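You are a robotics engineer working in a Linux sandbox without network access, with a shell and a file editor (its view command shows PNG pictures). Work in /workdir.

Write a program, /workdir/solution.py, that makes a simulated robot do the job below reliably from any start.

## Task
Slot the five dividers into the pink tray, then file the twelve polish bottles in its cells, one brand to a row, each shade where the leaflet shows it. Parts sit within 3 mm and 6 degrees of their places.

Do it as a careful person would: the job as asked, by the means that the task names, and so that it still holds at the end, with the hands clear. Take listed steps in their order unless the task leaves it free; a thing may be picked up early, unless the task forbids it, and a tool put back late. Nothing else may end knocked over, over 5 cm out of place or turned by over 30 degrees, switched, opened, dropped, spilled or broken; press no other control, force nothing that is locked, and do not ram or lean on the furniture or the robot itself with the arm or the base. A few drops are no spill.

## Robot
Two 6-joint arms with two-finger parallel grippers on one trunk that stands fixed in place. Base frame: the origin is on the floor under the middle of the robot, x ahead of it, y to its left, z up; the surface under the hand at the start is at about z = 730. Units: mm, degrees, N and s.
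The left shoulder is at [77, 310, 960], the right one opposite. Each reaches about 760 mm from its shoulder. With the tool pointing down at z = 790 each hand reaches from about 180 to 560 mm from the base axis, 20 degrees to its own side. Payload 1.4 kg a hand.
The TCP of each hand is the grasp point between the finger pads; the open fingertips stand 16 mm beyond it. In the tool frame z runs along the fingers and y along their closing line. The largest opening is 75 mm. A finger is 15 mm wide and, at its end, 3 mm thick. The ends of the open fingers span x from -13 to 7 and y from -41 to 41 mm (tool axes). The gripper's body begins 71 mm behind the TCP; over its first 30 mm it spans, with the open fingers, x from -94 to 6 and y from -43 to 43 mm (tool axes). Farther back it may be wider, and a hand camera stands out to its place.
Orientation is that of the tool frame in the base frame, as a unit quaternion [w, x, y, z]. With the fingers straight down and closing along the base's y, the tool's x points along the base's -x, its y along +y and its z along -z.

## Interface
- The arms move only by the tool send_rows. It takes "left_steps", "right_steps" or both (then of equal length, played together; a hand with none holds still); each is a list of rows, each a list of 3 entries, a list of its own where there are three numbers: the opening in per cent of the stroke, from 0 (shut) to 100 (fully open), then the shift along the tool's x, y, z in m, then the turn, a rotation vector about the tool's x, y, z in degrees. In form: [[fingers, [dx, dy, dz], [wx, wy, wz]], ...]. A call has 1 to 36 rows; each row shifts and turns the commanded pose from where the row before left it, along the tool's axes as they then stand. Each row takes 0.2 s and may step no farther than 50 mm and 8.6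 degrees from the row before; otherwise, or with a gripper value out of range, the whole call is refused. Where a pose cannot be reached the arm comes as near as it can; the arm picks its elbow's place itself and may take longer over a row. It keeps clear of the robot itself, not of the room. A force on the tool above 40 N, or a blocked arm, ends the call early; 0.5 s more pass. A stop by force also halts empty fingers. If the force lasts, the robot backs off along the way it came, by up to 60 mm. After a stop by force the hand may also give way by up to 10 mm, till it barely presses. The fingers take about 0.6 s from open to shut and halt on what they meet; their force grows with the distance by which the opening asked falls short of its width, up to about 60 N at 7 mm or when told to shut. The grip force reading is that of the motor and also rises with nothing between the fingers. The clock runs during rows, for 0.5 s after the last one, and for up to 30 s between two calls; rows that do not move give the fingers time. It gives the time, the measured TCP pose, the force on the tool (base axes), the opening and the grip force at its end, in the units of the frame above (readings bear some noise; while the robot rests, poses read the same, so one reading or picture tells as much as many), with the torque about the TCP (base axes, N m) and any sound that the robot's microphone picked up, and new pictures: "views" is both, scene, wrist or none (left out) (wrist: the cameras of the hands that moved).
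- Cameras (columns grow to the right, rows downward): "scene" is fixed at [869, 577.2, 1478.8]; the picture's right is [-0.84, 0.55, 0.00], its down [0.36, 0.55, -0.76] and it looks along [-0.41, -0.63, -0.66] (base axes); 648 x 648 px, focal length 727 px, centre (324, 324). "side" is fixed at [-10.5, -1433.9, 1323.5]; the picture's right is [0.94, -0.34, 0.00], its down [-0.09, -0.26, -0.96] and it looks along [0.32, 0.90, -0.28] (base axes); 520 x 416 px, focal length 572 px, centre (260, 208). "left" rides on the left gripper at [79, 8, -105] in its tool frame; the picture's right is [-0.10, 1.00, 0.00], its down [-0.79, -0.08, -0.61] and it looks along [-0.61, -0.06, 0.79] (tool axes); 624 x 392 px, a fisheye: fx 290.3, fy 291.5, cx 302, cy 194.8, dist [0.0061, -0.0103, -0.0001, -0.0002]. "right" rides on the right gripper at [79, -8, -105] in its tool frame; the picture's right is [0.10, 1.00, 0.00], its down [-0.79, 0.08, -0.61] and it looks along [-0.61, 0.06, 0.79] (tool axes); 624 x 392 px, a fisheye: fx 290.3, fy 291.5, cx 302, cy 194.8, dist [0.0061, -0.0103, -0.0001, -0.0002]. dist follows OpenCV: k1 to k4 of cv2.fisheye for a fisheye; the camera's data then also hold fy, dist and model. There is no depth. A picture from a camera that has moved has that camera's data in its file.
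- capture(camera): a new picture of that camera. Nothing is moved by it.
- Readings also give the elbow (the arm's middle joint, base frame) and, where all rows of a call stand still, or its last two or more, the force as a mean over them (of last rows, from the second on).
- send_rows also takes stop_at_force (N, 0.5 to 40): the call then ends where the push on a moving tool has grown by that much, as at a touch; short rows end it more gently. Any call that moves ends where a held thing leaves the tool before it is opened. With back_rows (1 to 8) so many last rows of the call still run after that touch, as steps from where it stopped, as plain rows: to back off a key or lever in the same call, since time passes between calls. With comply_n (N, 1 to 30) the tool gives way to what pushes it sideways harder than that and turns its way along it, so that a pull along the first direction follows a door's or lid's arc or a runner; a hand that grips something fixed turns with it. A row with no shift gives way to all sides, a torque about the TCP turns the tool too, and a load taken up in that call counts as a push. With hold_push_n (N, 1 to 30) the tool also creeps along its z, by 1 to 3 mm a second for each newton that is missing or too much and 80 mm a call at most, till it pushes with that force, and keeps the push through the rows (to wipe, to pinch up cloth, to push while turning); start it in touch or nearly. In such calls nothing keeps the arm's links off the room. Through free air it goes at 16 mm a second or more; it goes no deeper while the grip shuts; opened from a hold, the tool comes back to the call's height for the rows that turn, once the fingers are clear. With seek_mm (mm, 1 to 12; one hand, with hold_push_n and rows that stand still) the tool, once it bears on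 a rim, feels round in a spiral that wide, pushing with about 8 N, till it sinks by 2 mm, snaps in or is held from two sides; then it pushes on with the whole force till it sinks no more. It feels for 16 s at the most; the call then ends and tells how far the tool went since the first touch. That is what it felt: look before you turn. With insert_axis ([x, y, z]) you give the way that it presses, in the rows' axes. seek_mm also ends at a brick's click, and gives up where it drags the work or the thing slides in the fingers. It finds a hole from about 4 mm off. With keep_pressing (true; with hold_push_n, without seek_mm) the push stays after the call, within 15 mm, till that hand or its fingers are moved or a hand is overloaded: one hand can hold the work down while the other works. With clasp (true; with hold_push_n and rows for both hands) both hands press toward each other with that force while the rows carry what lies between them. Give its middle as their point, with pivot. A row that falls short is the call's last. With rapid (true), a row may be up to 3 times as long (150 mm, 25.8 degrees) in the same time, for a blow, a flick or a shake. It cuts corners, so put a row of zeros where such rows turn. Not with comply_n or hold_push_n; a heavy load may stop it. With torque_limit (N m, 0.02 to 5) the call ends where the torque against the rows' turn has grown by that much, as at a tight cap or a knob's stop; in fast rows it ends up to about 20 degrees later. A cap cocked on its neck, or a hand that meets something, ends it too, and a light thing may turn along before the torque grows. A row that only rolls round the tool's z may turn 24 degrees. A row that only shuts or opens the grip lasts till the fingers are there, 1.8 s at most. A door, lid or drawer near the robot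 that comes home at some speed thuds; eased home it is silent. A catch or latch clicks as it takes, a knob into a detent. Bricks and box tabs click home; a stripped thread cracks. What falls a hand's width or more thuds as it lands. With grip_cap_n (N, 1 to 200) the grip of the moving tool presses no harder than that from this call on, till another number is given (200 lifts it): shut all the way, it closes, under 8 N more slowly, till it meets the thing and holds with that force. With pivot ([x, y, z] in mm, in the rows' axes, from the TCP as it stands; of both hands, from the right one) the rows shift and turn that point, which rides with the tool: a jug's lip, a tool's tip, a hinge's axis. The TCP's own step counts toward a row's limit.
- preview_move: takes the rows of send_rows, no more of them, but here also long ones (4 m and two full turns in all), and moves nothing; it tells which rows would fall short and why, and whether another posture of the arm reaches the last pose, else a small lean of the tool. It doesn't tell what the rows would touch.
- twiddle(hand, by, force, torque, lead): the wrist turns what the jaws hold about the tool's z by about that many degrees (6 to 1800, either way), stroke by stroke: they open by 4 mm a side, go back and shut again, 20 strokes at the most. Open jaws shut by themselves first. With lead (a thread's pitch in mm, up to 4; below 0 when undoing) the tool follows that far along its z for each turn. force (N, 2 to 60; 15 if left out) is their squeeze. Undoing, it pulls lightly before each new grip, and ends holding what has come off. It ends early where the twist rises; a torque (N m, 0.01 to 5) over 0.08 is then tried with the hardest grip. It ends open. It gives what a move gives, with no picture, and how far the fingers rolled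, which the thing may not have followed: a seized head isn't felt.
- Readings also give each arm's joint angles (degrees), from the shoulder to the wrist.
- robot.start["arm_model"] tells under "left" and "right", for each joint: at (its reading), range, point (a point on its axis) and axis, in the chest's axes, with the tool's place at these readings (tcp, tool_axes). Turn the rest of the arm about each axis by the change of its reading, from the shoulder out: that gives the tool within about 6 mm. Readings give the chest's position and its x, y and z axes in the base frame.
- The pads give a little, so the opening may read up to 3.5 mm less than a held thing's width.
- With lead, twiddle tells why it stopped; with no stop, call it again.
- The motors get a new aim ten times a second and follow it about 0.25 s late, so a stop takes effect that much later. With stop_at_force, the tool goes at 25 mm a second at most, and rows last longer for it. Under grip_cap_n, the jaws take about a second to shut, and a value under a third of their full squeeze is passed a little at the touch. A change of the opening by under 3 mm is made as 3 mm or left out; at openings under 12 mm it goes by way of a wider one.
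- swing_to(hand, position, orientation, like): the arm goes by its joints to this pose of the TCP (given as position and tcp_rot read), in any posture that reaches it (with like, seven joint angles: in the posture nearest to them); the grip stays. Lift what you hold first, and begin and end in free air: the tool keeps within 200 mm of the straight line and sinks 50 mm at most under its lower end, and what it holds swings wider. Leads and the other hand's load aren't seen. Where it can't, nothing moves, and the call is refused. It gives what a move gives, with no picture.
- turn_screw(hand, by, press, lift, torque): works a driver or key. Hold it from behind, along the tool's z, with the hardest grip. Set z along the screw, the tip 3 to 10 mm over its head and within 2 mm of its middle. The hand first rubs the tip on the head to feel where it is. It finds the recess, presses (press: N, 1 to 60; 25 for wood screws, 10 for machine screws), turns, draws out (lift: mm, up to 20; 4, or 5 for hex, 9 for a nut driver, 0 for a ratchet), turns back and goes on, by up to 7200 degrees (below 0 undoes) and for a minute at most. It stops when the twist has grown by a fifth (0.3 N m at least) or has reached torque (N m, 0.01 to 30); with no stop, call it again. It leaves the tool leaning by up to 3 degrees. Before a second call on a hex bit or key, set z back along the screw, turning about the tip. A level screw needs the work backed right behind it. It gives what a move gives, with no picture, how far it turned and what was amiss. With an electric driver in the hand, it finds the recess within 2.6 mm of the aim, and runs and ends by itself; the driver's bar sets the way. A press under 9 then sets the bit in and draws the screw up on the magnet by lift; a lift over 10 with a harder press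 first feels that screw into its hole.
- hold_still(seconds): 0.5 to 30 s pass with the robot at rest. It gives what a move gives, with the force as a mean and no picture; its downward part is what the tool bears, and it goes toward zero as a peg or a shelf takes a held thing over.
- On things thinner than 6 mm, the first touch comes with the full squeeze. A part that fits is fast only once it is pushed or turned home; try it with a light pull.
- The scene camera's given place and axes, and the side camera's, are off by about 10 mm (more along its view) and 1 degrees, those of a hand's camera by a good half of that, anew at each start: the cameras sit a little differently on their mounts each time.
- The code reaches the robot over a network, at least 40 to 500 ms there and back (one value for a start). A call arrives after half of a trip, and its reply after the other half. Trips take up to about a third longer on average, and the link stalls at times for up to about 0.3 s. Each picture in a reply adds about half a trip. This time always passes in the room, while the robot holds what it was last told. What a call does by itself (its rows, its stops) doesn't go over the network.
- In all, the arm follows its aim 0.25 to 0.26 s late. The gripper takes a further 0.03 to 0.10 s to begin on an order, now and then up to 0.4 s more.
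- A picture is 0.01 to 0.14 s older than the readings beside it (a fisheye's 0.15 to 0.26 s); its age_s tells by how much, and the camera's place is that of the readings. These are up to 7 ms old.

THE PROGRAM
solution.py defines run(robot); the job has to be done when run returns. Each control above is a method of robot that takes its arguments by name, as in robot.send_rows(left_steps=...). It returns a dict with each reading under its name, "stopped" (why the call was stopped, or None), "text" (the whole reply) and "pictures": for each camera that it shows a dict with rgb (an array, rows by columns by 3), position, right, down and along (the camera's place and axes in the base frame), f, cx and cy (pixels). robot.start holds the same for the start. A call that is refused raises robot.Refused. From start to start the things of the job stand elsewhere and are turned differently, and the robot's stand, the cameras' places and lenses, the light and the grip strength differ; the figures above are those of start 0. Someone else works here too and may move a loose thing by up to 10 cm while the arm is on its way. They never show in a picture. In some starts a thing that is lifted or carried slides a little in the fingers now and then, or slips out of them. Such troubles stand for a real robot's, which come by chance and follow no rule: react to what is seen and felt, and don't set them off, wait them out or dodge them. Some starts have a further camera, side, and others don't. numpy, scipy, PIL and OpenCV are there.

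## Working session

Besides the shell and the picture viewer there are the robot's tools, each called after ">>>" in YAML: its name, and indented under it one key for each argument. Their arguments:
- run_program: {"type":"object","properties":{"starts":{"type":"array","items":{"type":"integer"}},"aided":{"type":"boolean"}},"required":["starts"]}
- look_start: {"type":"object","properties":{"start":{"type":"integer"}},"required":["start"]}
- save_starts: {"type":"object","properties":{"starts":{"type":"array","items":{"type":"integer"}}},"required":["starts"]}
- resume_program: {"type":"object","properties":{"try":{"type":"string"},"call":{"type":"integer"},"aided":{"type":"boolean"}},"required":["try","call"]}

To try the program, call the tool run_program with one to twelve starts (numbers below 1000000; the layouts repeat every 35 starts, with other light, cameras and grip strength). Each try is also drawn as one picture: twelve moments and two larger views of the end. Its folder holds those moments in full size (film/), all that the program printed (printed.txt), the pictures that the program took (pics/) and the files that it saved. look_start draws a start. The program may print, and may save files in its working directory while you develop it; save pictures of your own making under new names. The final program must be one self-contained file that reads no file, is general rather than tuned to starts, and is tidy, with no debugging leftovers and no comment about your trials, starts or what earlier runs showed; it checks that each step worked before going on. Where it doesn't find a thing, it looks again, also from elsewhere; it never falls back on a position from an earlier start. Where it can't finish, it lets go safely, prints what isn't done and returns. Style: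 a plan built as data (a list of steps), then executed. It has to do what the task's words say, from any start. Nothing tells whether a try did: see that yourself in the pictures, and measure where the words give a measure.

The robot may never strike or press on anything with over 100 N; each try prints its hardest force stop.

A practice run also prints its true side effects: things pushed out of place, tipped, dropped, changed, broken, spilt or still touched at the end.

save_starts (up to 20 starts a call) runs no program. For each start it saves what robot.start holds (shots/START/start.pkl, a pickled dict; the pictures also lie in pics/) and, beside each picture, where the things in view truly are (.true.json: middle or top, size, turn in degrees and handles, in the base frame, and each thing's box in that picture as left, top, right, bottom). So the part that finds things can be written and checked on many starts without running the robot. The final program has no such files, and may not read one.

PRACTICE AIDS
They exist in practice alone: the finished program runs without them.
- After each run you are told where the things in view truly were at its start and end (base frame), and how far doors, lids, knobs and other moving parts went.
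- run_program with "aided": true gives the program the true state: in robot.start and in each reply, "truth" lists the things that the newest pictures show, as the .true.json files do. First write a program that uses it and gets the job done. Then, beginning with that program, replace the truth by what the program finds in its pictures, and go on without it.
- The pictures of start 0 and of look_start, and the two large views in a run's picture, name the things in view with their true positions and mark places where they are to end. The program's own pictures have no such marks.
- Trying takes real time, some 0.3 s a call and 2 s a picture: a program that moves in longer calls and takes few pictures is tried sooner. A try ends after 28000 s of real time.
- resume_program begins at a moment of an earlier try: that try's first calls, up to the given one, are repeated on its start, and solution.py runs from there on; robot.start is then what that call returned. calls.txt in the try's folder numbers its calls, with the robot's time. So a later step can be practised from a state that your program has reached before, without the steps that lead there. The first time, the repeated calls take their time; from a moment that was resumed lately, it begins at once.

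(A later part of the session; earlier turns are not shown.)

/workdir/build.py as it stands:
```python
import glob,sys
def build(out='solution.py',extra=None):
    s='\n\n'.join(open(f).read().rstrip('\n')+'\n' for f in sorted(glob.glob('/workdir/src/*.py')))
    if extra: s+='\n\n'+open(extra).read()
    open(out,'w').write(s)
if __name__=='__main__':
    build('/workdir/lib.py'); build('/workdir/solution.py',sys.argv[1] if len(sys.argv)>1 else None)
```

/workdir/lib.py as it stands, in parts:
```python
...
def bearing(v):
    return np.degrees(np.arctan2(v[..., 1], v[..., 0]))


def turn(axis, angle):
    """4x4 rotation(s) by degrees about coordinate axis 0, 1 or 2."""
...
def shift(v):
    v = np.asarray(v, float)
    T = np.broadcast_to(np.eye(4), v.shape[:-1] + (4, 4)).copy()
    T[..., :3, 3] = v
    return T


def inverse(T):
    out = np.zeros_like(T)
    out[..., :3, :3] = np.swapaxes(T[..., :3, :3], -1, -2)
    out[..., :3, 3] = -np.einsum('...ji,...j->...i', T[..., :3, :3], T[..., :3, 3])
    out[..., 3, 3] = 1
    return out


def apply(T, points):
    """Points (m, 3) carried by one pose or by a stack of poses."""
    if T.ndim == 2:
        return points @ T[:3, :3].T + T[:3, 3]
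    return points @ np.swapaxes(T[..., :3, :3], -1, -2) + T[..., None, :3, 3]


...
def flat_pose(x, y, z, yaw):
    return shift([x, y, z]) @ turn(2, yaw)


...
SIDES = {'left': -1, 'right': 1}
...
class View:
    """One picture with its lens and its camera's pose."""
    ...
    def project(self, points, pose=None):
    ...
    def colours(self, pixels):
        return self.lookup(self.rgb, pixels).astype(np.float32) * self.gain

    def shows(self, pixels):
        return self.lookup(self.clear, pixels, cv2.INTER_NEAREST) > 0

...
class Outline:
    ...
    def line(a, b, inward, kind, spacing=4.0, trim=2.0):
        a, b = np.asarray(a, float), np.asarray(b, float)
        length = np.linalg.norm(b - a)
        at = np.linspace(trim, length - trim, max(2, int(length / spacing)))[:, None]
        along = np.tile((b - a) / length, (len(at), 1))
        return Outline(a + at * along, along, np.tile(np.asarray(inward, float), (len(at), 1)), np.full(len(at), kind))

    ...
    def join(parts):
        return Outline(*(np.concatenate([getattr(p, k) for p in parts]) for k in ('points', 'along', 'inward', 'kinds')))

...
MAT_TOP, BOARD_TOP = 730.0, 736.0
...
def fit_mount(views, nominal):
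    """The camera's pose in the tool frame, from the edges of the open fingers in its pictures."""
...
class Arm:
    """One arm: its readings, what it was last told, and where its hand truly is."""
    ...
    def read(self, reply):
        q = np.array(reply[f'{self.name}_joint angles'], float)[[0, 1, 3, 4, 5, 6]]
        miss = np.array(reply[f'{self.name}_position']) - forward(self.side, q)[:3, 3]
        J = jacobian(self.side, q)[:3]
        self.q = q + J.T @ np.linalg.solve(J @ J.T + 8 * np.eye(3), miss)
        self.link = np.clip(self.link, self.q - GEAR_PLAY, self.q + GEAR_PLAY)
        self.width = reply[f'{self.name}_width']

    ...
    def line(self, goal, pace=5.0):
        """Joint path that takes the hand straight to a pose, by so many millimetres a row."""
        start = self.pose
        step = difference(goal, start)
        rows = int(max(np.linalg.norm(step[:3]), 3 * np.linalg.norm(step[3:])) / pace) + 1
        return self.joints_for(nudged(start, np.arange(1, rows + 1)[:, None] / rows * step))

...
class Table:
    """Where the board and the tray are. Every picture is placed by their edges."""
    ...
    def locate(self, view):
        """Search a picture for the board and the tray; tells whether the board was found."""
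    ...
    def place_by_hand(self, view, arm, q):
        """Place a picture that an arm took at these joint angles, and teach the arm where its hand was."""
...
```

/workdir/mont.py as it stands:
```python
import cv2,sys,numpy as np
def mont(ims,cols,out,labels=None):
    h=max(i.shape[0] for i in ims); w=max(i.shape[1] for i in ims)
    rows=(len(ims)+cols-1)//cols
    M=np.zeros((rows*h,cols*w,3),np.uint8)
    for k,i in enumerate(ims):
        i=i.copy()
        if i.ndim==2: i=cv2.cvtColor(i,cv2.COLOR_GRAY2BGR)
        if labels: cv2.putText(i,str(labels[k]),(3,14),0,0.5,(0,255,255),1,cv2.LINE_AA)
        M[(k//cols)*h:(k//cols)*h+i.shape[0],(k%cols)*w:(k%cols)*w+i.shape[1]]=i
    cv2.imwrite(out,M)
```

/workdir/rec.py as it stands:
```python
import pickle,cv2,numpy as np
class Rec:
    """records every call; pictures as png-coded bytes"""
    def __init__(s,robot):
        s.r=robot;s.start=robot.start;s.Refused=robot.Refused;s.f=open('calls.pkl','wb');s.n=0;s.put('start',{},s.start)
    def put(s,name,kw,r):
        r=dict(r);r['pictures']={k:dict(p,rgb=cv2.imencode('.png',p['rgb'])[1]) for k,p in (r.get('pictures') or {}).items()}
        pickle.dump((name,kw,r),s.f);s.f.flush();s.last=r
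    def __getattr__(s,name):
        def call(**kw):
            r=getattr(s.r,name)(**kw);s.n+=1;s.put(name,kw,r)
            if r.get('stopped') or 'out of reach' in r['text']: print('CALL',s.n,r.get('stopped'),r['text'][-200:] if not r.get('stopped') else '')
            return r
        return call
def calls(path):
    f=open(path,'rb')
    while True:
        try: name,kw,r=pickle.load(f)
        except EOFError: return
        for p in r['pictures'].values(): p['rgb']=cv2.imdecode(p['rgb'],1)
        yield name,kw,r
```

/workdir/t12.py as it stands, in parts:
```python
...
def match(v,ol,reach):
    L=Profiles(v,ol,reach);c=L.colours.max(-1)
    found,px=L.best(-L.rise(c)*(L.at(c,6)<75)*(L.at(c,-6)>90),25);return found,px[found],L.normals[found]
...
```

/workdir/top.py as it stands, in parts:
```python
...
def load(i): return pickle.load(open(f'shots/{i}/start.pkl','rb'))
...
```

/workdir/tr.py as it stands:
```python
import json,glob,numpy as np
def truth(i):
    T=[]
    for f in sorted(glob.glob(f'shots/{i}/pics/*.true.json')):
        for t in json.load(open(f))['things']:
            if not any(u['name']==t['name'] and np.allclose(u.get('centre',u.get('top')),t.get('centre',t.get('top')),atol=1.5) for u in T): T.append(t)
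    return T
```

View /workdir/v/b.png

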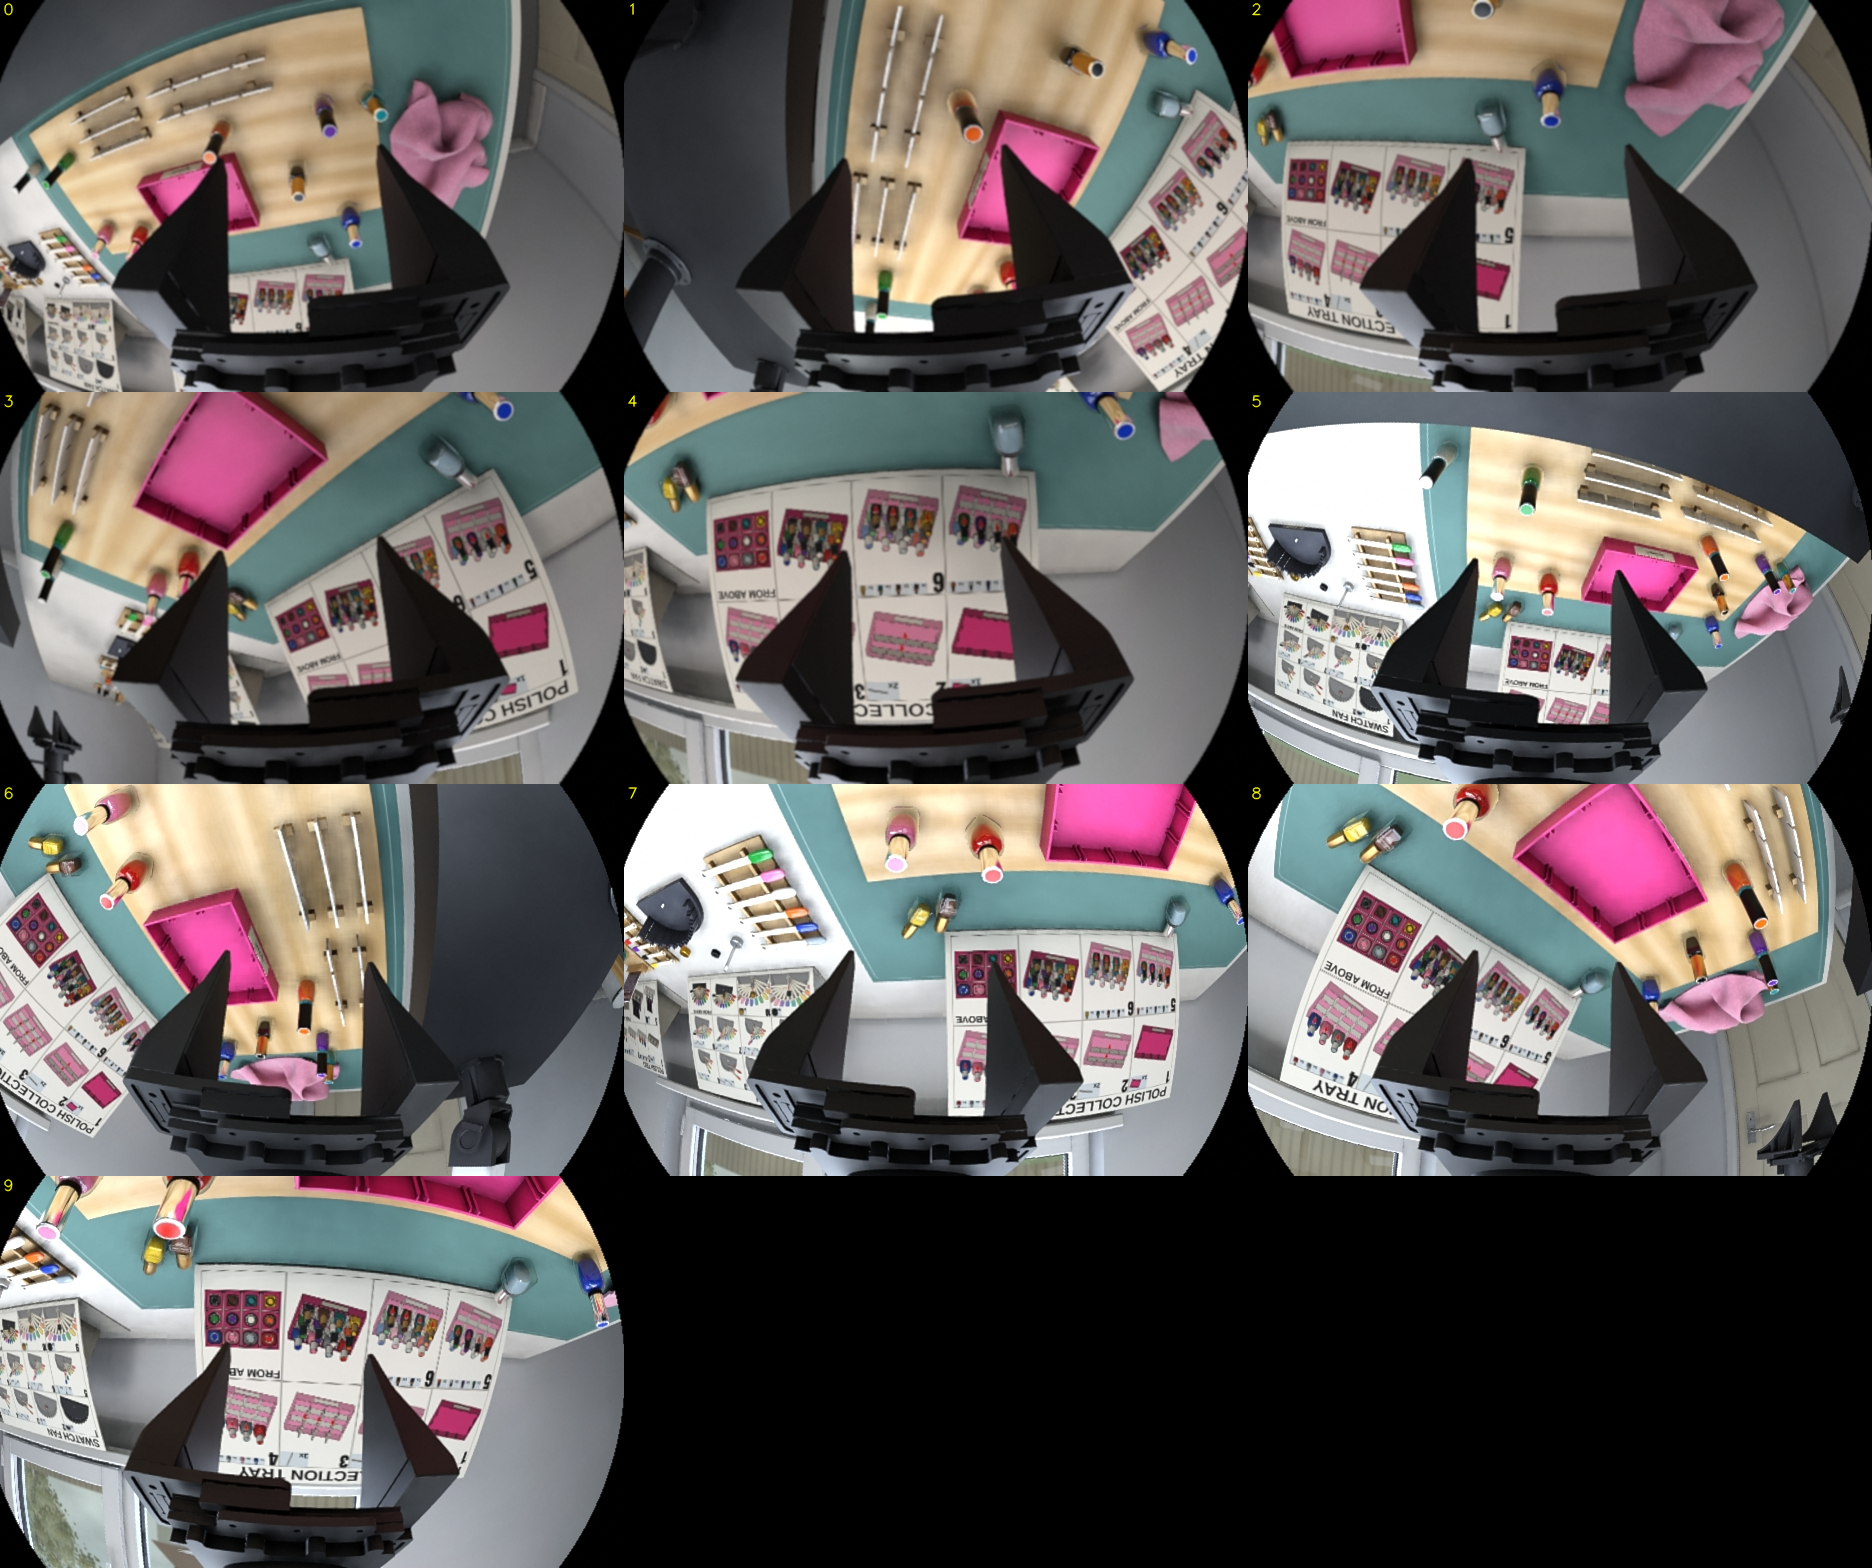

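>>> run_program:
  starts: [0,1,3,5,7,10,12,13,19,20,21,27]

```text
start 0: the program ran to its end; ended at 57 s after 25 calls; force stops 0; side effects: none; picture: runs/018_start0/film.png
truly, at the start (base frame, mm): long divider middle [370.0, 70.0, 749.0], turned -90.0 degrees; long divider middle [407.0, 70.0, 749.0], turned -90.0 degrees; short divider middle [357.0, -100.0, 749.0], turned -90.0 degrees; short divider middle [390.0, -100.0, 749.0], turned -90.0 degrees; short divider middle [423.0, -100.0, 749.0], turned -90.0 degrees; polish bottle middle [672.0, -161.0, 770.0], turned 2.0 degrees; polish bottle middle [560.0, 125.0, 776.0], turned -5.0 degrees; polish bottle middle [553.0, -283.0, 776.0], turned -115.0 degrees; polish bottle middle [533.0, 198.0, 776.0], turned 99.0 degrees; polish bottle middle [470.0, 150.0, 778.0], turned -104.0 degrees; polish bottle middle [364.0, -259.0, 778.0], turned 21.0 degrees; polish bottle middle [561.0, 252.0, 778.0], turned -1.0 degrees; polish bottle middle [362.0, -206.0, 778.0], turned 114.0 degrees; polish bottle middle [644.0, -226.0, 772.0], turned -128.0 degrees; polish bottle middle [470.0, 225.0, 772.0], turned -83.0 degrees; polish bottle middle [578.0, -226.0, 772.0], turned -130.0 degrees
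truly, at the end (base frame, mm): long divider middle [370.0, 70.0, 749.0], turned -90.0 degrees; long divider middle [407.0, 70.0, 749.0], turned -90.0 degrees; short divider middle [357.0, -100.0, 749.0], turned -90.0 degrees; short divider middle [390.0, -100.0, 749.0], turned -90.0 degrees; short divider middle [423.0, -100.0, 749.0], turned -90.0 degrees; polish bottle middle [672.0, -161.0, 770.0], turned 2.0 degrees; polish bottle middle [560.0, 125.0, 776.0], turned -5.0 degrees; polish bottle middle [553.0, -283.0, 776.0], turned -115.0 degrees; polish bottle middle [533.0, 198.0, 776.0], turned 99.0 degrees; polish bottle middle [470.0, 150.0, 778.0], turned -104.0 degrees; polish bottle middle [364.0, -259.0, 778.0], turned 21.0 degrees; polish bottle middle [561.0, 252.0, 778.0], turned -1.0 degrees; polish bottle middle [362.0, -206.0, 778.0], turned 114.0 degrees; polish bottle middle [644.0, -226.0, 772.0], turned -128.0 degrees; polish bottle middle [470.0, 225.0, 772.0], turned -83.0 degrees; polish bottle middle [578.0, -226.0, 772.0], turned -130.0 degrees

start 1: the program ran to its end; ended at 60 s after 25 calls; force stops 0; side effects: none; picture: runs/018_start1/film.png
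truly, at the start (base frame, mm): long divider middle [370.0, 70.0, 749.0], turned -90.0 degrees; long divider middle [407.0, 70.0, 749.0], turned -90.0 degrees; short divider middle [357.0, -100.0, 749.0], turned -90.0 degrees; short divider middle [390.0, -100.0, 749.0], turned -90.0 degrees; short divider middle [423.0, -100.0, 749.0], turned -90.0 degrees; polish bottle middle [727.0, -210.0, 745.0], turned -92.0 degrees; polish bottle middle [704.0, -39.0, 745.0], turned -28.0 degrees; polish bottle middle [530.0, -278.0, 776.0], turned -38.0 degrees; polish bottle middle [540.0, 225.0, 776.0], turned -76.0 degrees; polish bottle middle [437.0, 19.0, 778.0], turned -170.0 degrees; polish bottle middle [448.0, -357.0, 742.0], turned 162.0 degrees; polish bottle middle [634.0, 263.0, 778.0], turned -91.0 degrees; polish bottle middle [565.0, -352.0, 772.0], turned 46.0 degrees; polish bottle middle [594.0, -271.0, 772.0], turned -116.0 degrees; polish bottle middle [433.0, 209.0, 772.0], turned 120.0 degrees; polish bottle middle [558.0, -190.0, 772.0], turned -69.0 degrees
truly, at the end (base frame, mm): long divider middle [370.0, 70.0, 749.0], turned -90.0 degrees; long divider middle [407.0, 70.0, 749.0], turned -90.0 degrees; short divider middle [357.0, -100.0, 749.0], turned -90.0 degrees; short divider middle [390.0, -100.0, 749.0], turned -90.0 degrees; short divider middle [423.0, -100.0, 749.0], turned -90.0 degrees; polish bottle middle [727.0, -210.0, 745.0], turned -92.0 degrees; polish bottle middle [704.0, -39.0, 745.0], turned -28.0 degrees; polish bottle middle [530.0, -278.0, 776.0], turned -38.0 degrees; polish bottle middle [540.0, 225.0, 776.0], turned -76.0 degrees; polish bottle middle [437.0, 19.0, 778.0], turned -170.0 degrees; polish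 bottle middle [448.0, -357.0, 742.0], turned 162.0 degrees; polish bottle middle [634.0, 263.0, 778.0], turned -91.0 degrees; polish bottle middle [565.0, -352.0, 772.0], turned 46.0 degrees; polish bottle middle [594.0, -271.0, 772.0], turned -116.0 degrees; polish bottle middle [433.0, 209.0, 772.0], turned 120.0 degrees; polish bottle middle [558.0, -190.0, 772.0], turned -69.0 degrees

start 3: the program ran to its end; ended at 58 s after 25 calls; force stops 0; side effects: none; picture: runs/018_start3/film.png
truly, at the start (base frame, mm): long divider middle [220.0, 70.0, 749.0], turned -90.0 degrees; long divider middle [257.0, 70.0, 749.0], turned -90.0 degrees; short divider middle [207.0, -100.0, 749.0], turned -90.0 degrees; short divider middle [240.0, -100.0, 749.0], turned -90.0 degrees; short divider middle [273.0, -100.0, 749.0], turned -90.0 degrees; polish bottle middle [388.0, -259.0, 776.0], turned -3.0 degrees; polish bottle middle [570.0, -62.0, 745.0], turned -95.0 degrees; polish bottle middle [446.0, -223.0, 776.0], turned -149.0 degrees; polish bottle middle [390.0, 225.0, 776.0], turned -76.0 degrees; polish bottle middle [309.0, 60.0, 778.0], turned 111.0 degrees; polish bottle middle [283.0, -362.0, 772.0], turned 21.0 degrees; polish bottle middle [483.0, 179.0, 778.0], turned -55.0 degrees; polish bottle middle [214.0, -206.0, 778.0], turned 26.0 degrees; polish bottle middle [559.0, -271.0, 766.0], turned -170.0 degrees; polish bottle middle [299.0, 216.0, 772.0], turned -166.0 degrees; polish bottle middle [520.0, -179.0, 766.0], turned -176.0 degrees
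truly, at the end (base frame, mm): long divider middle [220.0, 70.0, 749.0], turned -90.0 degrees; long divider middle [257.0, 70.0, 749.0], turned -90.0 degrees; short divider middle [207.0, -100.0, 749.0], turned -90.0 degrees; short divider middle [240.0, -100.0, 749.0], turned -90.0 degrees; short divider middle [273.0, -100.0, 749.0], turned -90.0 degrees; polish bottle middle [388.0, -259.0, 776.0], turned -3.0 degrees; polish bottle middle [570.0, -62.0, 745.0], turned -95.0 degrees; polish bottle middle [446.0, -223.0, 776.0], turned -149.0 degrees; polish bottle middle [390.0, 225.0, 776.0], turned -76.0 degrees; polish bottle middle [309.0, 60.0, 778.0], turned 111.0 degrees; polish bottle middle [283.0, -362.0, 772.0], turned 21.0 degrees; polish bottle middle [483.0, 179.0, 778.0], turned -55.0 degrees; polish bottle middle [214.0, -206.0, 778.0], turned 26.0 degrees; polish bottle middle [559.0, -271.0, 766.0], turned -170.0 degrees; polish bottle middle [299.0, 216.0, 772.0], turned -166.0 degrees; polish bottle middle [520.0, -179.0, 766.0], turned -176.0 degrees

start 5: the program ran to its end; ended at 58 s after 25 calls; force stops 0; side effects: none; picture: runs/018_start5/film.png
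truly, at the start (base frame, mm): long divider middle [320.0, 20.0, 749.0], turned -90.0 degrees; long divider middle [357.0, 20.0, 749.0], turned -90.0 degrees; short divider middle [307.0, -150.0, 749.0], turned -90.0 degrees; short divider middle [340.0, -150.0, 749.0], turned -90.0 degrees; short divider middle [373.0, -150.0, 749.0], turned -90.0 degrees; polish bottle middle [515.0, -254.0, 776.0], turned -155.0 degrees; polish bottle middle [666.0, 58.0, 745.0], turned -134.0 degrees; polish bottle middle [658.0, -203.0, 745.0], turned 106.0 degrees; polish bottle middle [476.0, 186.0, 776.0], turned -58.0 degrees; polish bottle middle [387.0, 61.0, 778.0], turned 90.0 degrees; polish bottle middle [374.0, -299.0, 778.0], turned -88.0 degrees; polish bottle middle [530.0, 194.0, 778.0], turned 88.0 degrees; polish bottle middle [580.0, -412.0, 772.0], turned 13.0 degrees; polish bottle middle [643.0, -284.0, 766.0], turned -51.0 degrees; polish bottle middle [385.0, 166.0, 772.0], turned -87.0 degrees; polish bottle middle [501.0, -313.0, 772.0], turned -8.0 degrees
truly, at the end (base frame, mm): long divider middle [320.0, 20.0, 749.0], turned -90.0 degrees; long divider middle [357.0, 20.0, 749.0], turned -90.0 degrees; short divider middle [307.0, -150.0, 749.0], turned -90.0 degrees; short divider middle [340.0, -150.0, 749.0], turned -90.0 degrees; short divider middle [373.0, -150.0, 749.0], turned -90.0 degrees; polish bottle middle [515.0, -254.0, 776.0], turned -155.0 degrees; polish bottle middle [666.0, 58.0, 745.0], turned -134.0 degrees; polish bottle middle [658.0, -203.0, 745.0], turned 106.0 degrees; polish bottle middle [476.0, 186.0, 776.0], turned -58.0 degrees; polish bottle middle [387.0, 61.0, 778.0], turned 90.0 degrees; polish bottle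 middle [374.0, -299.0, 778.0], turned -88.0 degrees; polish bottle middle [530.0, 194.0, 778.0], turned 88.0 degrees; polish bottle middle [580.0, -412.0, 772.0], turned 13.0 degrees; polish bottle middle [643.0, -284.0, 766.0], turned -51.0 degrees; polish bottle middle [385.0, 166.0, 772.0], turned -87.0 degrees; polish bottle middle [501.0, -313.0, 772.0], turned -8.0 degrees

start 7: the program ran to its end; ended at 55 s after 25 calls; force stops 0; side effects: none; picture: runs/018_start7/film.png
truly, at the start (base frame, mm): long divider middle [370.0, 120.0, 749.0], turned -90.0 degrees; long divider middle [407.0, 120.0, 749.0], turned -90.0 degrees; short divider middle [357.0, -50.0, 749.0], turned -90.0 degrees; short divider middle [390.0, -50.0, 749.0], turned -90.0 degrees; short divider middle [423.0, -50.0, 749.0], turned -90.0 degrees; polish bottle middle [540.0, -130.0, 776.0], turned -90.0 degrees; polish bottle middle [498.0, 206.0, 776.0], turned -135.0 degrees; polish bottle middle [640.0, -120.0, 776.0], turned -90.0 degrees; polish bottle middle [540.0, 275.0, 776.0], turned -76.0 degrees; polish bottle middle [525.0, 151.0, 778.0], turned -93.0 degrees; polish bottle middle [428.0, -223.0, 778.0], turned 31.0 degrees; polish bottle middle [610.0, 275.0, 778.0], turned -104.0 degrees; polish bottle middle [419.0, -142.0, 778.0], turned 35.0 degrees; polish bottle middle [704.0, -219.0, 743.0], turned -114.0 degrees; polish bottle middle [431.0, 291.0, 772.0], turned 57.0 degrees; polish bottle middle [595.0, -112.0, 772.0], turned 154.0 degrees
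truly, at the end (base frame, mm): long divider middle [370.0, 120.0, 749.0], turned -90.0 degrees; long divider middle [407.0, 120.0, 749.0], turned -90.0 degrees; short divider middle [357.0, -50.0, 749.0], turned -90.0 degrees; short divider middle [390.0, -50.0, 749.0], turned -90.0 degrees; short divider middle [423.0, -50.0, 749.0], turned -90.0 degrees; polish bottle middle [540.0, -130.0, 776.0], turned -90.0 degrees; polish bottle middle [498.0, 206.0, 776.0], turned -135.0 degrees; polish bottle middle [640.0, -120.0, 776.0], turned -90.0 degrees; polish bottle middle [540.0, 275.0, 776.0], turned -76.0 degrees; polish bottle middle [525.0, 151.0, 778.0], turned -93.0 degrees; polish bottle middle [428.0, -223.0, 778.0], turned 31.0 degrees; polish bottle middle [610.0, 275.0, 778.0], turned -104.0 degrees; polish bottle middle [419.0, -142.0, 778.0], turned 35.0 degrees; polish bottle middle [704.0, -219.0, 743.0], turned -114.0 degrees; polish bottle middle [431.0, 291.0, 772.0], turned 57.0 degrees; polish bottle middle [595.0, -112.0, 772.0], turned 154.0 degrees

start 10: the program ran to its end; ended at 60 s after 25 calls; force stops 0; side effects: none; picture: runs/018_start10/film.png
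truly, at the start (base frame, mm): long divider middle [370.0, 70.0, 749.0], turned -90.0 degrees; long divider middle [407.0, 70.0, 749.0], turned -90.0 degrees; short divider middle [357.0, -100.0, 749.0], turned -90.0 degrees; short divider middle [390.0, -100.0, 749.0], turned -90.0 degrees; short divider middle [423.0, -100.0, 749.0], turned -90.0 degrees; polish bottle middle [727.0, -221.0, 746.0], turned 50.0 degrees; polish bottle middle [396.0, 258.0, 776.0], turned -106.0 degrees; polish bottle middle [556.0, -268.0, 776.0], turned 49.0 degrees; polish bottle middle [531.0, 263.0, 776.0], turned -178.0 degrees; polish bottle middle [461.0, 14.0, 778.0], turned 162.0 degrees; polish bottle middle [406.0, -259.0, 778.0], turned 1.0 degrees; polish bottle middle [607.0, 253.0, 778.0], turned 118.0 degrees; polish bottle middle [345.0, -202.0, 778.0], turned -19.0 degrees; polish bottle middle [550.0, -200.0, 772.0], turned 4.0 degrees; polish bottle middle [470.0, 225.0, 772.0], turned -83.0 degrees; polish bottle middle [596.0, -186.0, 772.0], turned 27.0 degrees
truly, at the end (base frame, mm): long divider middle [370.0, 70.0, 749.0], turned -90.0 degrees; long divider middle [407.0, 70.0, 749.0], turned -90.0 degrees; short divider middle [357.0, -100.0, 749.0], turned -90.0 degrees; short divider middle [390.0, -100.0, 749.0], turned -90.0 degrees; short divider middle [423.0, -100.0, 749.0], turned -90.0 degrees; polish bottle middle [727.0, -221.0, 746.0], turned 50.0 degrees; polish bottle middle [396.0, 258.0, 776.0], turned -106.0 degrees; polish bottle middle [556.0, -268.0, 776.0], turned 49.0 degrees; polish bottle middle [531.0, 263.0, 776.0], turned -178.0 degrees; polish bottle middle [461.0, 14.0, 778.0], turned 162.0 degrees; polish bottle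 middle [406.0, -259.0, 778.0], turned 1.0 degrees; polish bottle middle [607.0, 253.0, 778.0], turned 118.0 degrees; polish bottle middle [345.0, -202.0, 778.0], turned -19.0 degrees; polish bottle middle [550.0, -200.0, 772.0], turned 4.0 degrees; polish bottle middle [470.0, 225.0, 772.0], turned -83.0 degrees; polish bottle middle [596.0, -186.0, 772.0], turned 27.0 degrees

start 12: the program ran to its end; ended at 59 s after 25 calls; force stops 0; side effects: none; picture: runs/018_start12/film.png
truly, at the start (base frame, mm): long divider middle [370.0, 70.0, 749.0], turned -90.0 degrees; long divider middle [407.0, 70.0, 749.0], turned -90.0 degrees; short divider middle [357.0, -100.0, 749.0], turned -90.0 degrees; short divider middle [390.0, -100.0, 749.0], turned -90.0 degrees; short divider middle [423.0, -100.0, 749.0], turned -90.0 degrees; polish bottle middle [720.0, -154.0, 746.0], turned 82.0 degrees; polish bottle middle [652.0, 55.0, 776.0], turned -14.0 degrees; polish bottle middle [729.0, -247.0, 746.0], turned -62.0 degrees; polish bottle middle [553.0, 241.0, 776.0], turned 109.0 degrees; polish bottle middle [462.0, -11.0, 778.0], turned -91.0 degrees; polish bottle middle [388.0, -338.0, 772.0], turned -39.0 degrees; polish bottle middle [642.0, 225.0, 778.0], turned 167.0 degrees; polish bottle middle [517.0, -349.0, 772.0], turned -17.0 degrees; polish bottle middle [580.0, -286.0, 772.0], turned -142.0 degrees; polish bottle middle [435.0, 232.0, 772.0], turned -173.0 degrees; polish bottle middle [707.0, -285.0, 743.0], turned 1.0 degrees
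truly, at the end (base frame, mm): long divider middle [370.0, 70.0, 749.0], turned -90.0 degrees; long divider middle [407.0, 70.0, 749.0], turned -90.0 degrees; short divider middle [357.0, -100.0, 749.0], turned -90.0 degrees; short divider middle [390.0, -100.0, 749.0], turned -90.0 degrees; short divider middle [423.0, -100.0, 749.0], turned -90.0 degrees; polish bottle middle [720.0, -154.0, 746.0], turned 82.0 degrees; polish bottle middle [652.0, 55.0, 776.0], turned -14.0 degrees; polish bottle middle [729.0, -247.0, 746.0], turned -62.0 degrees; polish bottle middle [553.0, 241.0, 776.0], turned 109.0 degrees; polish bottle middle [462.0, -11.0, 778.0], turned -91.0 degrees; polish bottle middle [388.0, -338.0, 772.0], turned -39.0 degrees; polish bottle middle [642.0, 225.0, 778.0], turned 167.0 degrees; polish bottle middle [517.0, -349.0, 772.0], turned -17.0 degrees; polish bottle middle [580.0, -286.0, 772.0], turned -142.0 degrees; polish bottle middle [435.0, 232.0, 772.0], turned -173.0 degrees; polish bottle middle [707.0, -285.0, 743.0], turned 1.0 degrees

start 13: the program ran to its end; ended at 60 s after 25 calls; force stops 0; side effects: none; picture: runs/018_start13/film.png
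truly, at the start (base frame, mm): long divider middle [370.0, 70.0, 749.0], turned -90.0 degrees; long divider middle [407.0, 70.0, 749.0], turned -90.0 degrees; short divider middle [357.0, -100.0, 749.0], turned -90.0 degrees; short divider middle [390.0, -100.0, 749.0], turned -90.0 degrees; short divider middle [423.0, -100.0, 749.0], turned -90.0 degrees; polish bottle middle [611.0, -252.0, 776.0], turned -115.0 degrees; polish bottle middle [568.0, 111.0, 776.0], turned -55.0 degrees; polish bottle middle [531.0, -234.0, 776.0], turned -80.0 degrees; polish bottle middle [564.0, 252.0, 776.0], turned 63.0 degrees; polish bottle middle [482.0, 127.0, 778.0], turned 143.0 degrees; polish bottle middle [434.0, -294.0, 778.0], turned 70.0 degrees; polish bottle middle [628.0, 263.0, 778.0], turned 115.0 degrees; polish bottle middle [368.0, -224.0, 778.0], turned -62.0 degrees; polish bottle middle [711.0, -254.0, 766.0], turned -159.0 degrees; polish bottle middle [499.0, 224.0, 772.0], turned -150.0 degrees; polish bottle middle [711.0, -194.0, 743.0], turned -92.0 degrees
truly, at the end (base frame, mm): long divider middle [370.0, 70.0, 749.0], turned -90.0 degrees; long divider middle [407.0, 70.0, 749.0], turned -90.0 degrees; short divider middle [357.0, -100.0, 749.0], turned -90.0 degrees; short divider middle [390.0, -100.0, 749.0], turned -90.0 degrees; short divider middle [423.0, -100.0, 749.0], turned -90.0 degrees; polish bottle middle [611.0, -252.0, 776.0], turned -115.0 degrees; polish bottle middle [568.0, 111.0, 776.0], turned -55.0 degrees; polish bottle middle [531.0, -234.0, 776.0], turned -80.0 degrees; polish bottle middle [564.0, 252.0, 776.0], turned 63.0 degrees; polish bottle middle [482.0, 127.0, 778.0], turned 143.0 degrees; polish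 bottle middle [434.0, -294.0, 778.0], turned 70.0 degrees; polish bottle middle [628.0, 263.0, 778.0], turned 115.0 degrees; polish bottle middle [368.0, -224.0, 778.0], turned -62.0 degrees; polish bottle middle [711.0, -254.0, 766.0], turned -159.0 degrees; polish bottle middle [499.0, 224.0, 772.0], turned -150.0 degrees; polish bottle middle [711.0, -194.0, 743.0], turned -92.0 degrees

start 19: the program ran to its end; ended at 56 s after 25 calls; force stops 0; side effects: none; picture: runs/018_start19/film.png
truly, at the start (base frame, mm): long divider middle [320.0, 170.0, 749.0], turned -90.0 degrees; long divider middle [357.0, 170.0, 749.0], turned -90.0 degrees; short divider middle [307.0, 0.0, 749.0], turned -90.0 degrees; short divider middle [340.0, 0.0, 749.0], turned -90.0 degrees; short divider middle [373.0, 0.0, 749.0], turned -90.0 degrees; polish bottle middle [548.0, -95.0, 776.0], turned -142.0 degrees; polish bottle middle [407.0, 13.0, 776.0], turned -7.0 degrees; polish bottle middle [531.0, -152.0, 776.0], turned 163.0 degrees; polish bottle middle [490.0, 325.0, 776.0], turned -76.0 degrees; polish bottle middle [394.0, 208.0, 778.0], turned -138.0 degrees; polish bottle middle [360.0, -165.0, 778.0], turned -63.0 degrees; polish bottle middle [540.0, 320.0, 778.0], turned 81.0 degrees; polish bottle middle [668.0, -202.0, 742.0], turned 89.0 degrees; polish bottle middle [645.0, -112.0, 755.0], turned 168.0 degrees; polish bottle middle [436.0, 307.0, 772.0], turned 22.0 degrees; polish bottle middle [602.0, -149.0, 772.0], turned 42.0 degrees
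truly, at the end (base frame, mm): long divider middle [320.0, 170.0, 749.0], turned -90.0 degrees; long divider middle [357.0, 170.0, 749.0], turned -90.0 degrees; short divider middle [307.0, 0.0, 749.0], turned -90.0 degrees; short divider middle [340.0, 0.0, 749.0], turned -90.0 degrees; short divider middle [373.0, 0.0, 749.0], turned -90.0 degrees; polish bottle middle [548.0, -95.0, 776.0], turned -142.0 degrees; polish bottle middle [407.0, 13.0, 776.0], turned -7.0 degrees; polish bottle middle [531.0, -152.0, 776.0], turned 163.0 degrees; polish bottle middle [490.0, 325.0, 776.0], turned -76.0 degrees; polish bottle middle [394.0, 208.0, 778.0], turned -138.0 degrees; polish bottle middle [360.0, -165.0, 778.0], turned -63.0 degrees; polish bottle middle [540.0, 320.0, 778.0], turned 81.0 degrees; polish bottle middle [668.0, -202.0, 742.0], turned 89.0 degrees; polish bottle middle [645.0, -112.0, 755.0], turned 168.0 degrees; polish bottle middle [436.0, 307.0, 772.0], turned 22.0 degrees; polish bottle middle [602.0, -149.0, 772.0], turned 42.0 degrees

start 20: the program ran to its end; ended at 56 s after 25 calls; force stops 0; side effects: none; picture: runs/018_start20/film.png
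truly, at the start (base frame, mm): long divider middle [270.0, 120.0, 749.0], turned -90.0 degrees; long divider middle [307.0, 120.0, 749.0], turned -90.0 degrees; short divider middle [257.0, -50.0, 749.0], turned -90.0 degrees; short divider middle [290.0, -50.0, 749.0], turned -90.0 degrees; short divider middle [323.0, -50.0, 749.0], turned -90.0 degrees; polish bottle middle [545.0, -113.0, 776.0], turned -54.0 degrees; polish bottle middle [611.0, 155.0, 749.0], turned -60.0 degrees; polish bottle middle [440.0, -205.0, 776.0], turned -104.0 degrees; polish bottle middle [446.0, 308.0, 776.0], turned 54.0 degrees; polish bottle middle [356.0, 97.0, 778.0], turned 171.0 degrees; polish bottle middle [314.0, -230.0, 778.0], turned 173.0 degrees; polish bottle middle [536.0, 271.0, 778.0], turned 60.0 degrees; polish bottle middle [435.0, -281.0, 772.0], turned 2.0 degrees; polish bottle middle [546.0, -206.0, 772.0], turned 169.0 degrees; polish bottle middle [471.0, 239.0, 772.0], turned 35.0 degrees; polish bottle middle [588.0, -239.0, 766.0], turned -6.0 degrees
truly, at the end (base frame, mm): long divider middle [270.0, 120.0, 749.0], turned -90.0 degrees; long divider middle [307.0, 120.0, 749.0], turned -90.0 degrees; short divider middle [257.0, -50.0, 749.0], turned -90.0 degrees; short divider middle [290.0, -50.0, 749.0], turned -90.0 degrees; short divider middle [323.0, -50.0, 749.0], turned -90.0 degrees; polish bottle middle [545.0, -113.0, 776.0], turned -54.0 degrees; polish bottle middle [611.0, 155.0, 749.0], turned -60.0 degrees; polish bottle middle [440.0, -205.0, 776.0], turned -104.0 degrees; polish bottle middle [446.0, 308.0, 776.0], turned 54.0 degrees; polish bottle middle [356.0, 97.0, 778.0], turned 171.0 degrees; polish bottle middle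 [314.0, -230.0, 778.0], turned 173.0 degrees; polish bottle middle [536.0, 271.0, 778.0], turned 60.0 degrees; polish bottle middle [435.0, -281.0, 772.0], turned 2.0 degrees; polish bottle middle [546.0, -206.0, 772.0], turned 169.0 degrees; polish bottle middle [471.0, 239.0, 772.0], turned 35.0 degrees; polish bottle middle [588.0, -239.0, 766.0], turned -6.0 degrees

start 21: the program ran to its end; ended at 63 s after 25 calls; force stops 0; side effects: none; picture: runs/018_start21/film.png
truly, at the start (base frame, mm): long divider middle [370.0, 170.0, 749.0], turned -90.0 degrees; long divider middle [407.0, 170.0, 749.0], turned -90.0 degrees; short divider middle [357.0, 0.0, 749.0], turned -90.0 degrees; short divider middle [390.0, 0.0, 749.0], turned -90.0 degrees; short divider middle [423.0, 0.0, 749.0], turned -90.0 degrees; polish bottle middle [540.0, -80.0, 776.0], turned -90.0 degrees; polish bottle middle [652.0, 143.0, 776.0], turned 171.0 degrees; polish bottle middle [700.0, -41.0, 745.0], turned 145.0 degrees; polish bottle middle [540.0, 325.0, 776.0], turned -76.0 degrees; polish bottle middle [457.0, 247.0, 778.0], turned 119.0 degrees; polish bottle middle [411.0, -261.0, 772.0], turned -144.0 degrees; polish bottle middle [626.0, 368.0, 778.0], turned -99.0 degrees; polish bottle middle [371.0, -114.0, 778.0], turned -86.0 degrees; polish bottle middle [601.0, -189.0, 772.0], turned 46.0 degrees; polish bottle middle [469.0, 338.0, 772.0], turned 39.0 degrees; polish bottle middle [627.0, -124.0, 772.0], turned 156.0 degrees
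truly, at the end (base frame, mm): long divider middle [370.0, 170.0, 749.0], turned -90.0 degrees; long divider middle [407.0, 170.0, 749.0], turned -90.0 degrees; short divider middle [357.0, 0.0, 749.0], turned -90.0 degrees; short divider middle [390.0, 0.0, 749.0], turned -90.0 degrees; short divider middle [423.0, 0.0, 749.0], turned -90.0 degrees; polish bottle middle [540.0, -80.0, 776.0], turned -90.0 degrees; polish bottle middle [652.0, 143.0, 776.0], turned 171.0 degrees; polish bottle middle [700.0, -41.0, 745.0], turned 145.0 degrees; polish bottle middle [540.0, 325.0, 776.0], turned -76.0 degrees; polish bottle middle [457.0, 247.0, 778.0], turned 119.0 degrees; polish bottle middle [411.0, -261.0, 772.0], turned -144.0 degrees; polish bottle middle [626.0, 368.0, 778.0], turned -99.0 degrees; polish bottle middle [371.0, -114.0, 778.0], turned -86.0 degrees; polish bottle middle [601.0, -189.0, 772.0], turned 46.0 degrees; polish bottle middle [469.0, 338.0, 772.0], turned 39.0 degrees; polish bottle middle [627.0, -124.0, 772.0], turned 156.0 degrees

start 27: the program ran to its end; ended at 58 s after 25 calls; force stops 0; side effects: none; picture: runs/018_start27/film.png
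truly, at the start (base frame, mm): long divider middle [370.0, 20.0, 749.0], turned -90.0 degrees; long divider middle [407.0, 20.0, 749.0], turned -90.0 degrees; short divider middle [357.0, -150.0, 749.0], turned -90.0 degrees; short divider middle [390.0, -150.0, 749.0], turned -90.0 degrees; short divider middle [423.0, -150.0, 749.0], turned -90.0 degrees; polish bottle middle [706.0, -308.0, 770.0], turned 156.0 degrees; polish bottle middle [590.0, 57.0, 776.0], turned 72.0 degrees; polish bottle middle [678.0, -237.0, 773.0], turned -136.0 degrees; polish bottle middle [490.0, 174.0, 776.0], turned -146.0 degrees; polish bottle middle [459.0, 47.0, 778.0], turned 99.0 degrees; polish bottle middle [403.0, -289.0, 778.0], turned -117.0 degrees; polish bottle middle [643.0, 157.0, 778.0], turned 125.0 degrees; polish bottle middle [338.0, -248.0, 778.0], turned -91.0 degrees; polish bottle middle [599.0, -333.0, 772.0], turned 24.0 degrees; polish bottle middle [598.0, 217.0, 772.0], turned -62.0 degrees; polish bottle middle [561.0, -268.0, 772.0], turned 12.0 degrees
truly, at the end (base frame, mm): long divider middle [370.0, 20.0, 749.0], turned -90.0 degrees; long divider middle [407.0, 20.0, 749.0], turned -90.0 degrees; short divider middle [357.0, -150.0, 749.0], turned -90.0 degrees; short divider middle [390.0, -150.0, 749.0], turned -90.0 degrees; short divider middle [423.0, -150.0, 749.0], turned -90.0 degrees; polish bottle middle [706.0, -308.0, 770.0], turned 156.0 degrees; polish bottle middle [590.0, 57.0, 776.0], turned 72.0 degrees; polish bottle middle [678.0, -237.0, 773.0], turned -136.0 degrees; polish bottle middle [490.0, 174.0, 776.0], turned -146.0 degrees; polish bottle middle [459.0, 47.0, 778.0], turned 99.0 degrees; polish bottle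 middle [403.0, -289.0, 778.0], turned -117.0 degrees; polish bottle middle [643.0, 157.0, 778.0], turned 125.0 degrees; polish bottle middle [338.0, -248.0, 778.0], turned -91.0 degrees; polish bottle middle [599.0, -333.0, 772.0], turned 24.0 degrees; polish bottle middle [598.0, 217.0, 772.0], turned -62.0 degrees; polish bottle middle [561.0, -268.0, 772.0], turned 12.0 degrees
```

```bash
cd /workdir
cat > sv.py <<'E'
import pickle,glob,os
from lib import *
from rec import calls
from tr import truth
class Rb:
    def __init__(s,st): s.start=st
def have(): return sorted({int(p.split('start')[1]) for p in glob.glob('runs/01[789]_start*') if os.path.exists(p+'/calls.pkl')})
def survey(s,fresh=False):
    f=f'cache/sv{s}.pkl'
    if fresh or not os.path.exists(f):
        os.makedirs('cache',exist_ok=True)
        C=calls(sorted(glob.glob(f'runs/01[789]_start{s}/calls.pkl'))[-1]);st=next(C)[2];A={h:Arm(Rb(st),h) for h in SIDES};tb=Table(None);raw={h:[] for h in SIDES};V=[]
        for n,kw,r in C:
            if n=='capture':
                c=kw['camera'];v=View(r['pictures'][c])
                if c=='scene': tb.locate(v);v.h='scene';scene=v
                else: raw[c].append((v,A[c].link.copy()))
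            else:
                for h in SIDES:
                    if h+'_steps' in kw or kw.get('hand')==h: A[h].read(r)
        for h,a in A.items():
            a.mount=fit_mount([v for v,q in raw[h]],a.mount)
            for v,q in raw[h]: tb.place_by_hand(v,a,q);v.h=h;V.append(v)
            a.robot=None
        pickle.dump((tb,V+[scene],list(A.values())),open(f,'wb'))
    tb,V,A=pickle.load(open(f,'rb'))
    T=truth(s%35);o=np.array(min(t['centre'] for t in T if t['name']=='long divider'))
    M=tb.board@inverse(shift([o[0]+125,o[1]-85,BOARD_TOP]))
    for t in T: t['c']=apply(M,np.array(t['centre']));t['y']=t['yaw']+bearing(M[:3,0])
    return tb,V,A,T
if __name__=='__main__':
    for s in have():
        tb,V,A,T=survey(s,True);print(s,' '.join('%s%.2f/%.2f'%('' if getattr(v,'placed',1) else '!',v.match['board'].share,v.match['tray'].share) for v in V),tb.board[:2,3].round(),bearing(tb.board[:3,0]).round(1))
E
python3 build.py && time python3 sv.py
```

```text
0 0.78/0.58 0.79/0.53 0.77/0.77 0.64/0.75 0.55/0.86 0.65/0.81 0.76/0.80 0.75/0.82 0.66/0.74 0.45/0.80 0.85/0.90 [530.   0.] 0.0
1 0.83/0.60 0.84/0.69 0.80/0.72 0.82/0.67 0.83/0.86 0.77/0.80 0.63/0.81 0.80/0.90 0.79/0.77 0.62/0.01 0.91/0.84 [494. -20.] 0.0
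2 0.86/0.48 0.81/0.50 0.84/0.81 0.85/0.73 0.68/0.00 0.44/0.82 0.81/0.81 0.86/0.91 0.78/0.85 0.79/0.88 0.87/0.95 [342. 140.] 0.0
3 0.41/0.52 0.83/0.49 0.81/0.74 0.79/0.87 0.73/0.83 0.82/0.79 0.77/0.76 0.75/0.92 0.84/0.85 0.67/0.81 0.81/0.88 [326. -16.] 0.0
5 0.86/0.59 0.84/0.68 0.82/0.78 0.76/0.69 0.87/0.88 0.78/0.79 0.87/0.78 0.91/0.90 0.74/0.93 0.78/0.00 0.50/0.18 [450. -76.] 0.0
6 0.74/0.59 0.78/0.75 0.78/0.79 0.49/0.64 0.48/0.79 0.78/0.81 0.77/0.81 0.84/0.91 0.49/0.76 0.48/0.91 0.80/0.93 [546.  40.] 0.0
7 0.81/0.56 0.82/0.57 0.79/0.67 0.79/0.58 0.66/0.80 0.77/0.75 0.87/0.75 0.83/0.88 0.77/0.77 0.74/0.87 0.93/0.74 [482.  16.] 0.0
10 0.69/0.58 0.83/0.69 0.75/0.79 0.73/0.70 0.84/0.87 0.80/0.65 0.82/0.75 0.78/0.90 0.69/0.77 0.70/0.01 0.87/0.93 [498. -20.] 0.0
12 0.84/0.51 0.68/0.54 0.81/0.88 0.86/0.63 0.73/0.00 0.76/0.79 0.68/0.70 0.63/0.69 0.73/0.72 0.71/0.01 0.90/0.87 [482.  12.] 0.0
13 0.79/0.57 0.81/0.54 0.71/0.69 0.71/0.70 0.44/0.81 0.77/0.82 0.84/0.79 0.86/0.91 0.78/0.91 0.79/0.83 0.72/0.84 [518.   0.] 0.0
19 0.80/0.58 0.82/0.62 0.82/0.75 0.85/0.81 0.69/0.02 0.79/0.75 0.65/0.81 0.81/0.91 0.76/0.73 0.80/0.84 0.41/0.16 [442.  72.] 0.0
20 0.75/0.70 0.82/0.63 0.77/0.89 0.85/0.90 !0.45/0.01 0.75/0.81 0.77/0.79 0.83/0.86 0.74/0.90 0.71/0.00 0.84/0.95 [406.  56.] 0.0
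21 0.81/0.55 0.82/0.61 0.74/0.70 0.82/0.53 0.69/0.81 0.75/0.82 0.57/0.75 0.51/0.81 0.75/0.72 0.68/0.84 0.81/0.81 [482.  72.] 0.0
27 0.77/0.59 0.73/0.59 0.49/0.67 0.76/0.57 0.80/0.86 0.77/0.78 0.82/0.80 0.82/0.85 0.78/0.75 0.84/0.83 0.87/0.95 [482. -80.] 0.0
real	0m20.300s
user	0m22.581s
sys	0m0.427s
```

```bash
cd /workdir && cat > t35.py <<'E'
from sv import *
from mont import mont
from scipy.optimize import minimize
import sys
def plane(tb,p): return tb.board@flat_pose(p[0],0,-6,p[1])@turn(1,-p[2])
def rect(v,P,k=1.,sl=(-10,260),w=260):
    ss,yy=np.mgrid[sl[1]:sl[0]:-1/k,w:-w:-1/k]
    px=v.project(apply(P,np.stack([ss,yy,0*ss],-1)));return v.colours(px),v.shows(px)
ims=[]
for s in map(int,sys.argv[1:]):
    tb,V,A,T=survey(s);W=[V[i] for i in(2,3,4,7,8,9)]
    def cost(p,k=.3,sg=1):
        R=[rect(v,plane(tb,p),k,(10,150),130) for v in W];c=np.array([cv2.GaussianBlur(r[0][...,1],(0,0),sg) for r in R]);m=np.array([r[1] for r in R])*1.
        c=c/((c*m).sum((1,2))/(m.sum((1,2))+1)+1)[:,None,None]
        mu=(c*m).sum(0)/(m.sum(0)+1e-6);return (np.abs(c-mu)*m).sum()/np.maximum(m.sum(0)-1,0).sum()
    best=min(([x,y,60] for x in range(210,300,10) for y in range(-15,16,5)),key=cost)
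    r=minimize(cost,best,args=(.6,1),method='Nelder-Mead',options=dict(initial_simplex=best+np.r_[np.zeros((1,3)),np.diag([5,3,4])],xatol=.1,fatol=1e-5));print(s,r.x.round(1),r.fun)
    R=[rect(v,plane(tb,r.x),1.6,(-20,290)) for v in W];m=np.array([r[1] for r in R])[...,None]*1.
    im=np.clip((np.array([r[0] for r in R])*m).sum(0)/(m.sum(0)+1e-6),0,255).astype(np.uint8)[...,::-1].copy()
    for z in range(0,290,20): cv2.line(im,(0,int((290-z)*1.6)),(10,int((290-z)*1.6)),(0,0,255))
    for y in range(-240,241,20): cv2.line(im,(int((260-y)*1.6),0),(int((260-y)*1.6),10 if y%100 else 20),(0,0,255))
    ims.append(im)
mont(ims,2,'v/b.png',sys.argv[1:])
E
time python3 t35.py 0 2 19 27
```

```text
0 [257.9   1.5  61.6] 0.04824432406775571
2 [269.9  -2.2  59.6] 0.048718807411978635
19 [224.8  -2.1  60.6] 0.05775523898041229
27 [2.179e+02 2.000e-01 6.050e+01] 0.043892709972671515
real	0m4.403s
user	0m4.040s
sys	0m0.505s
```

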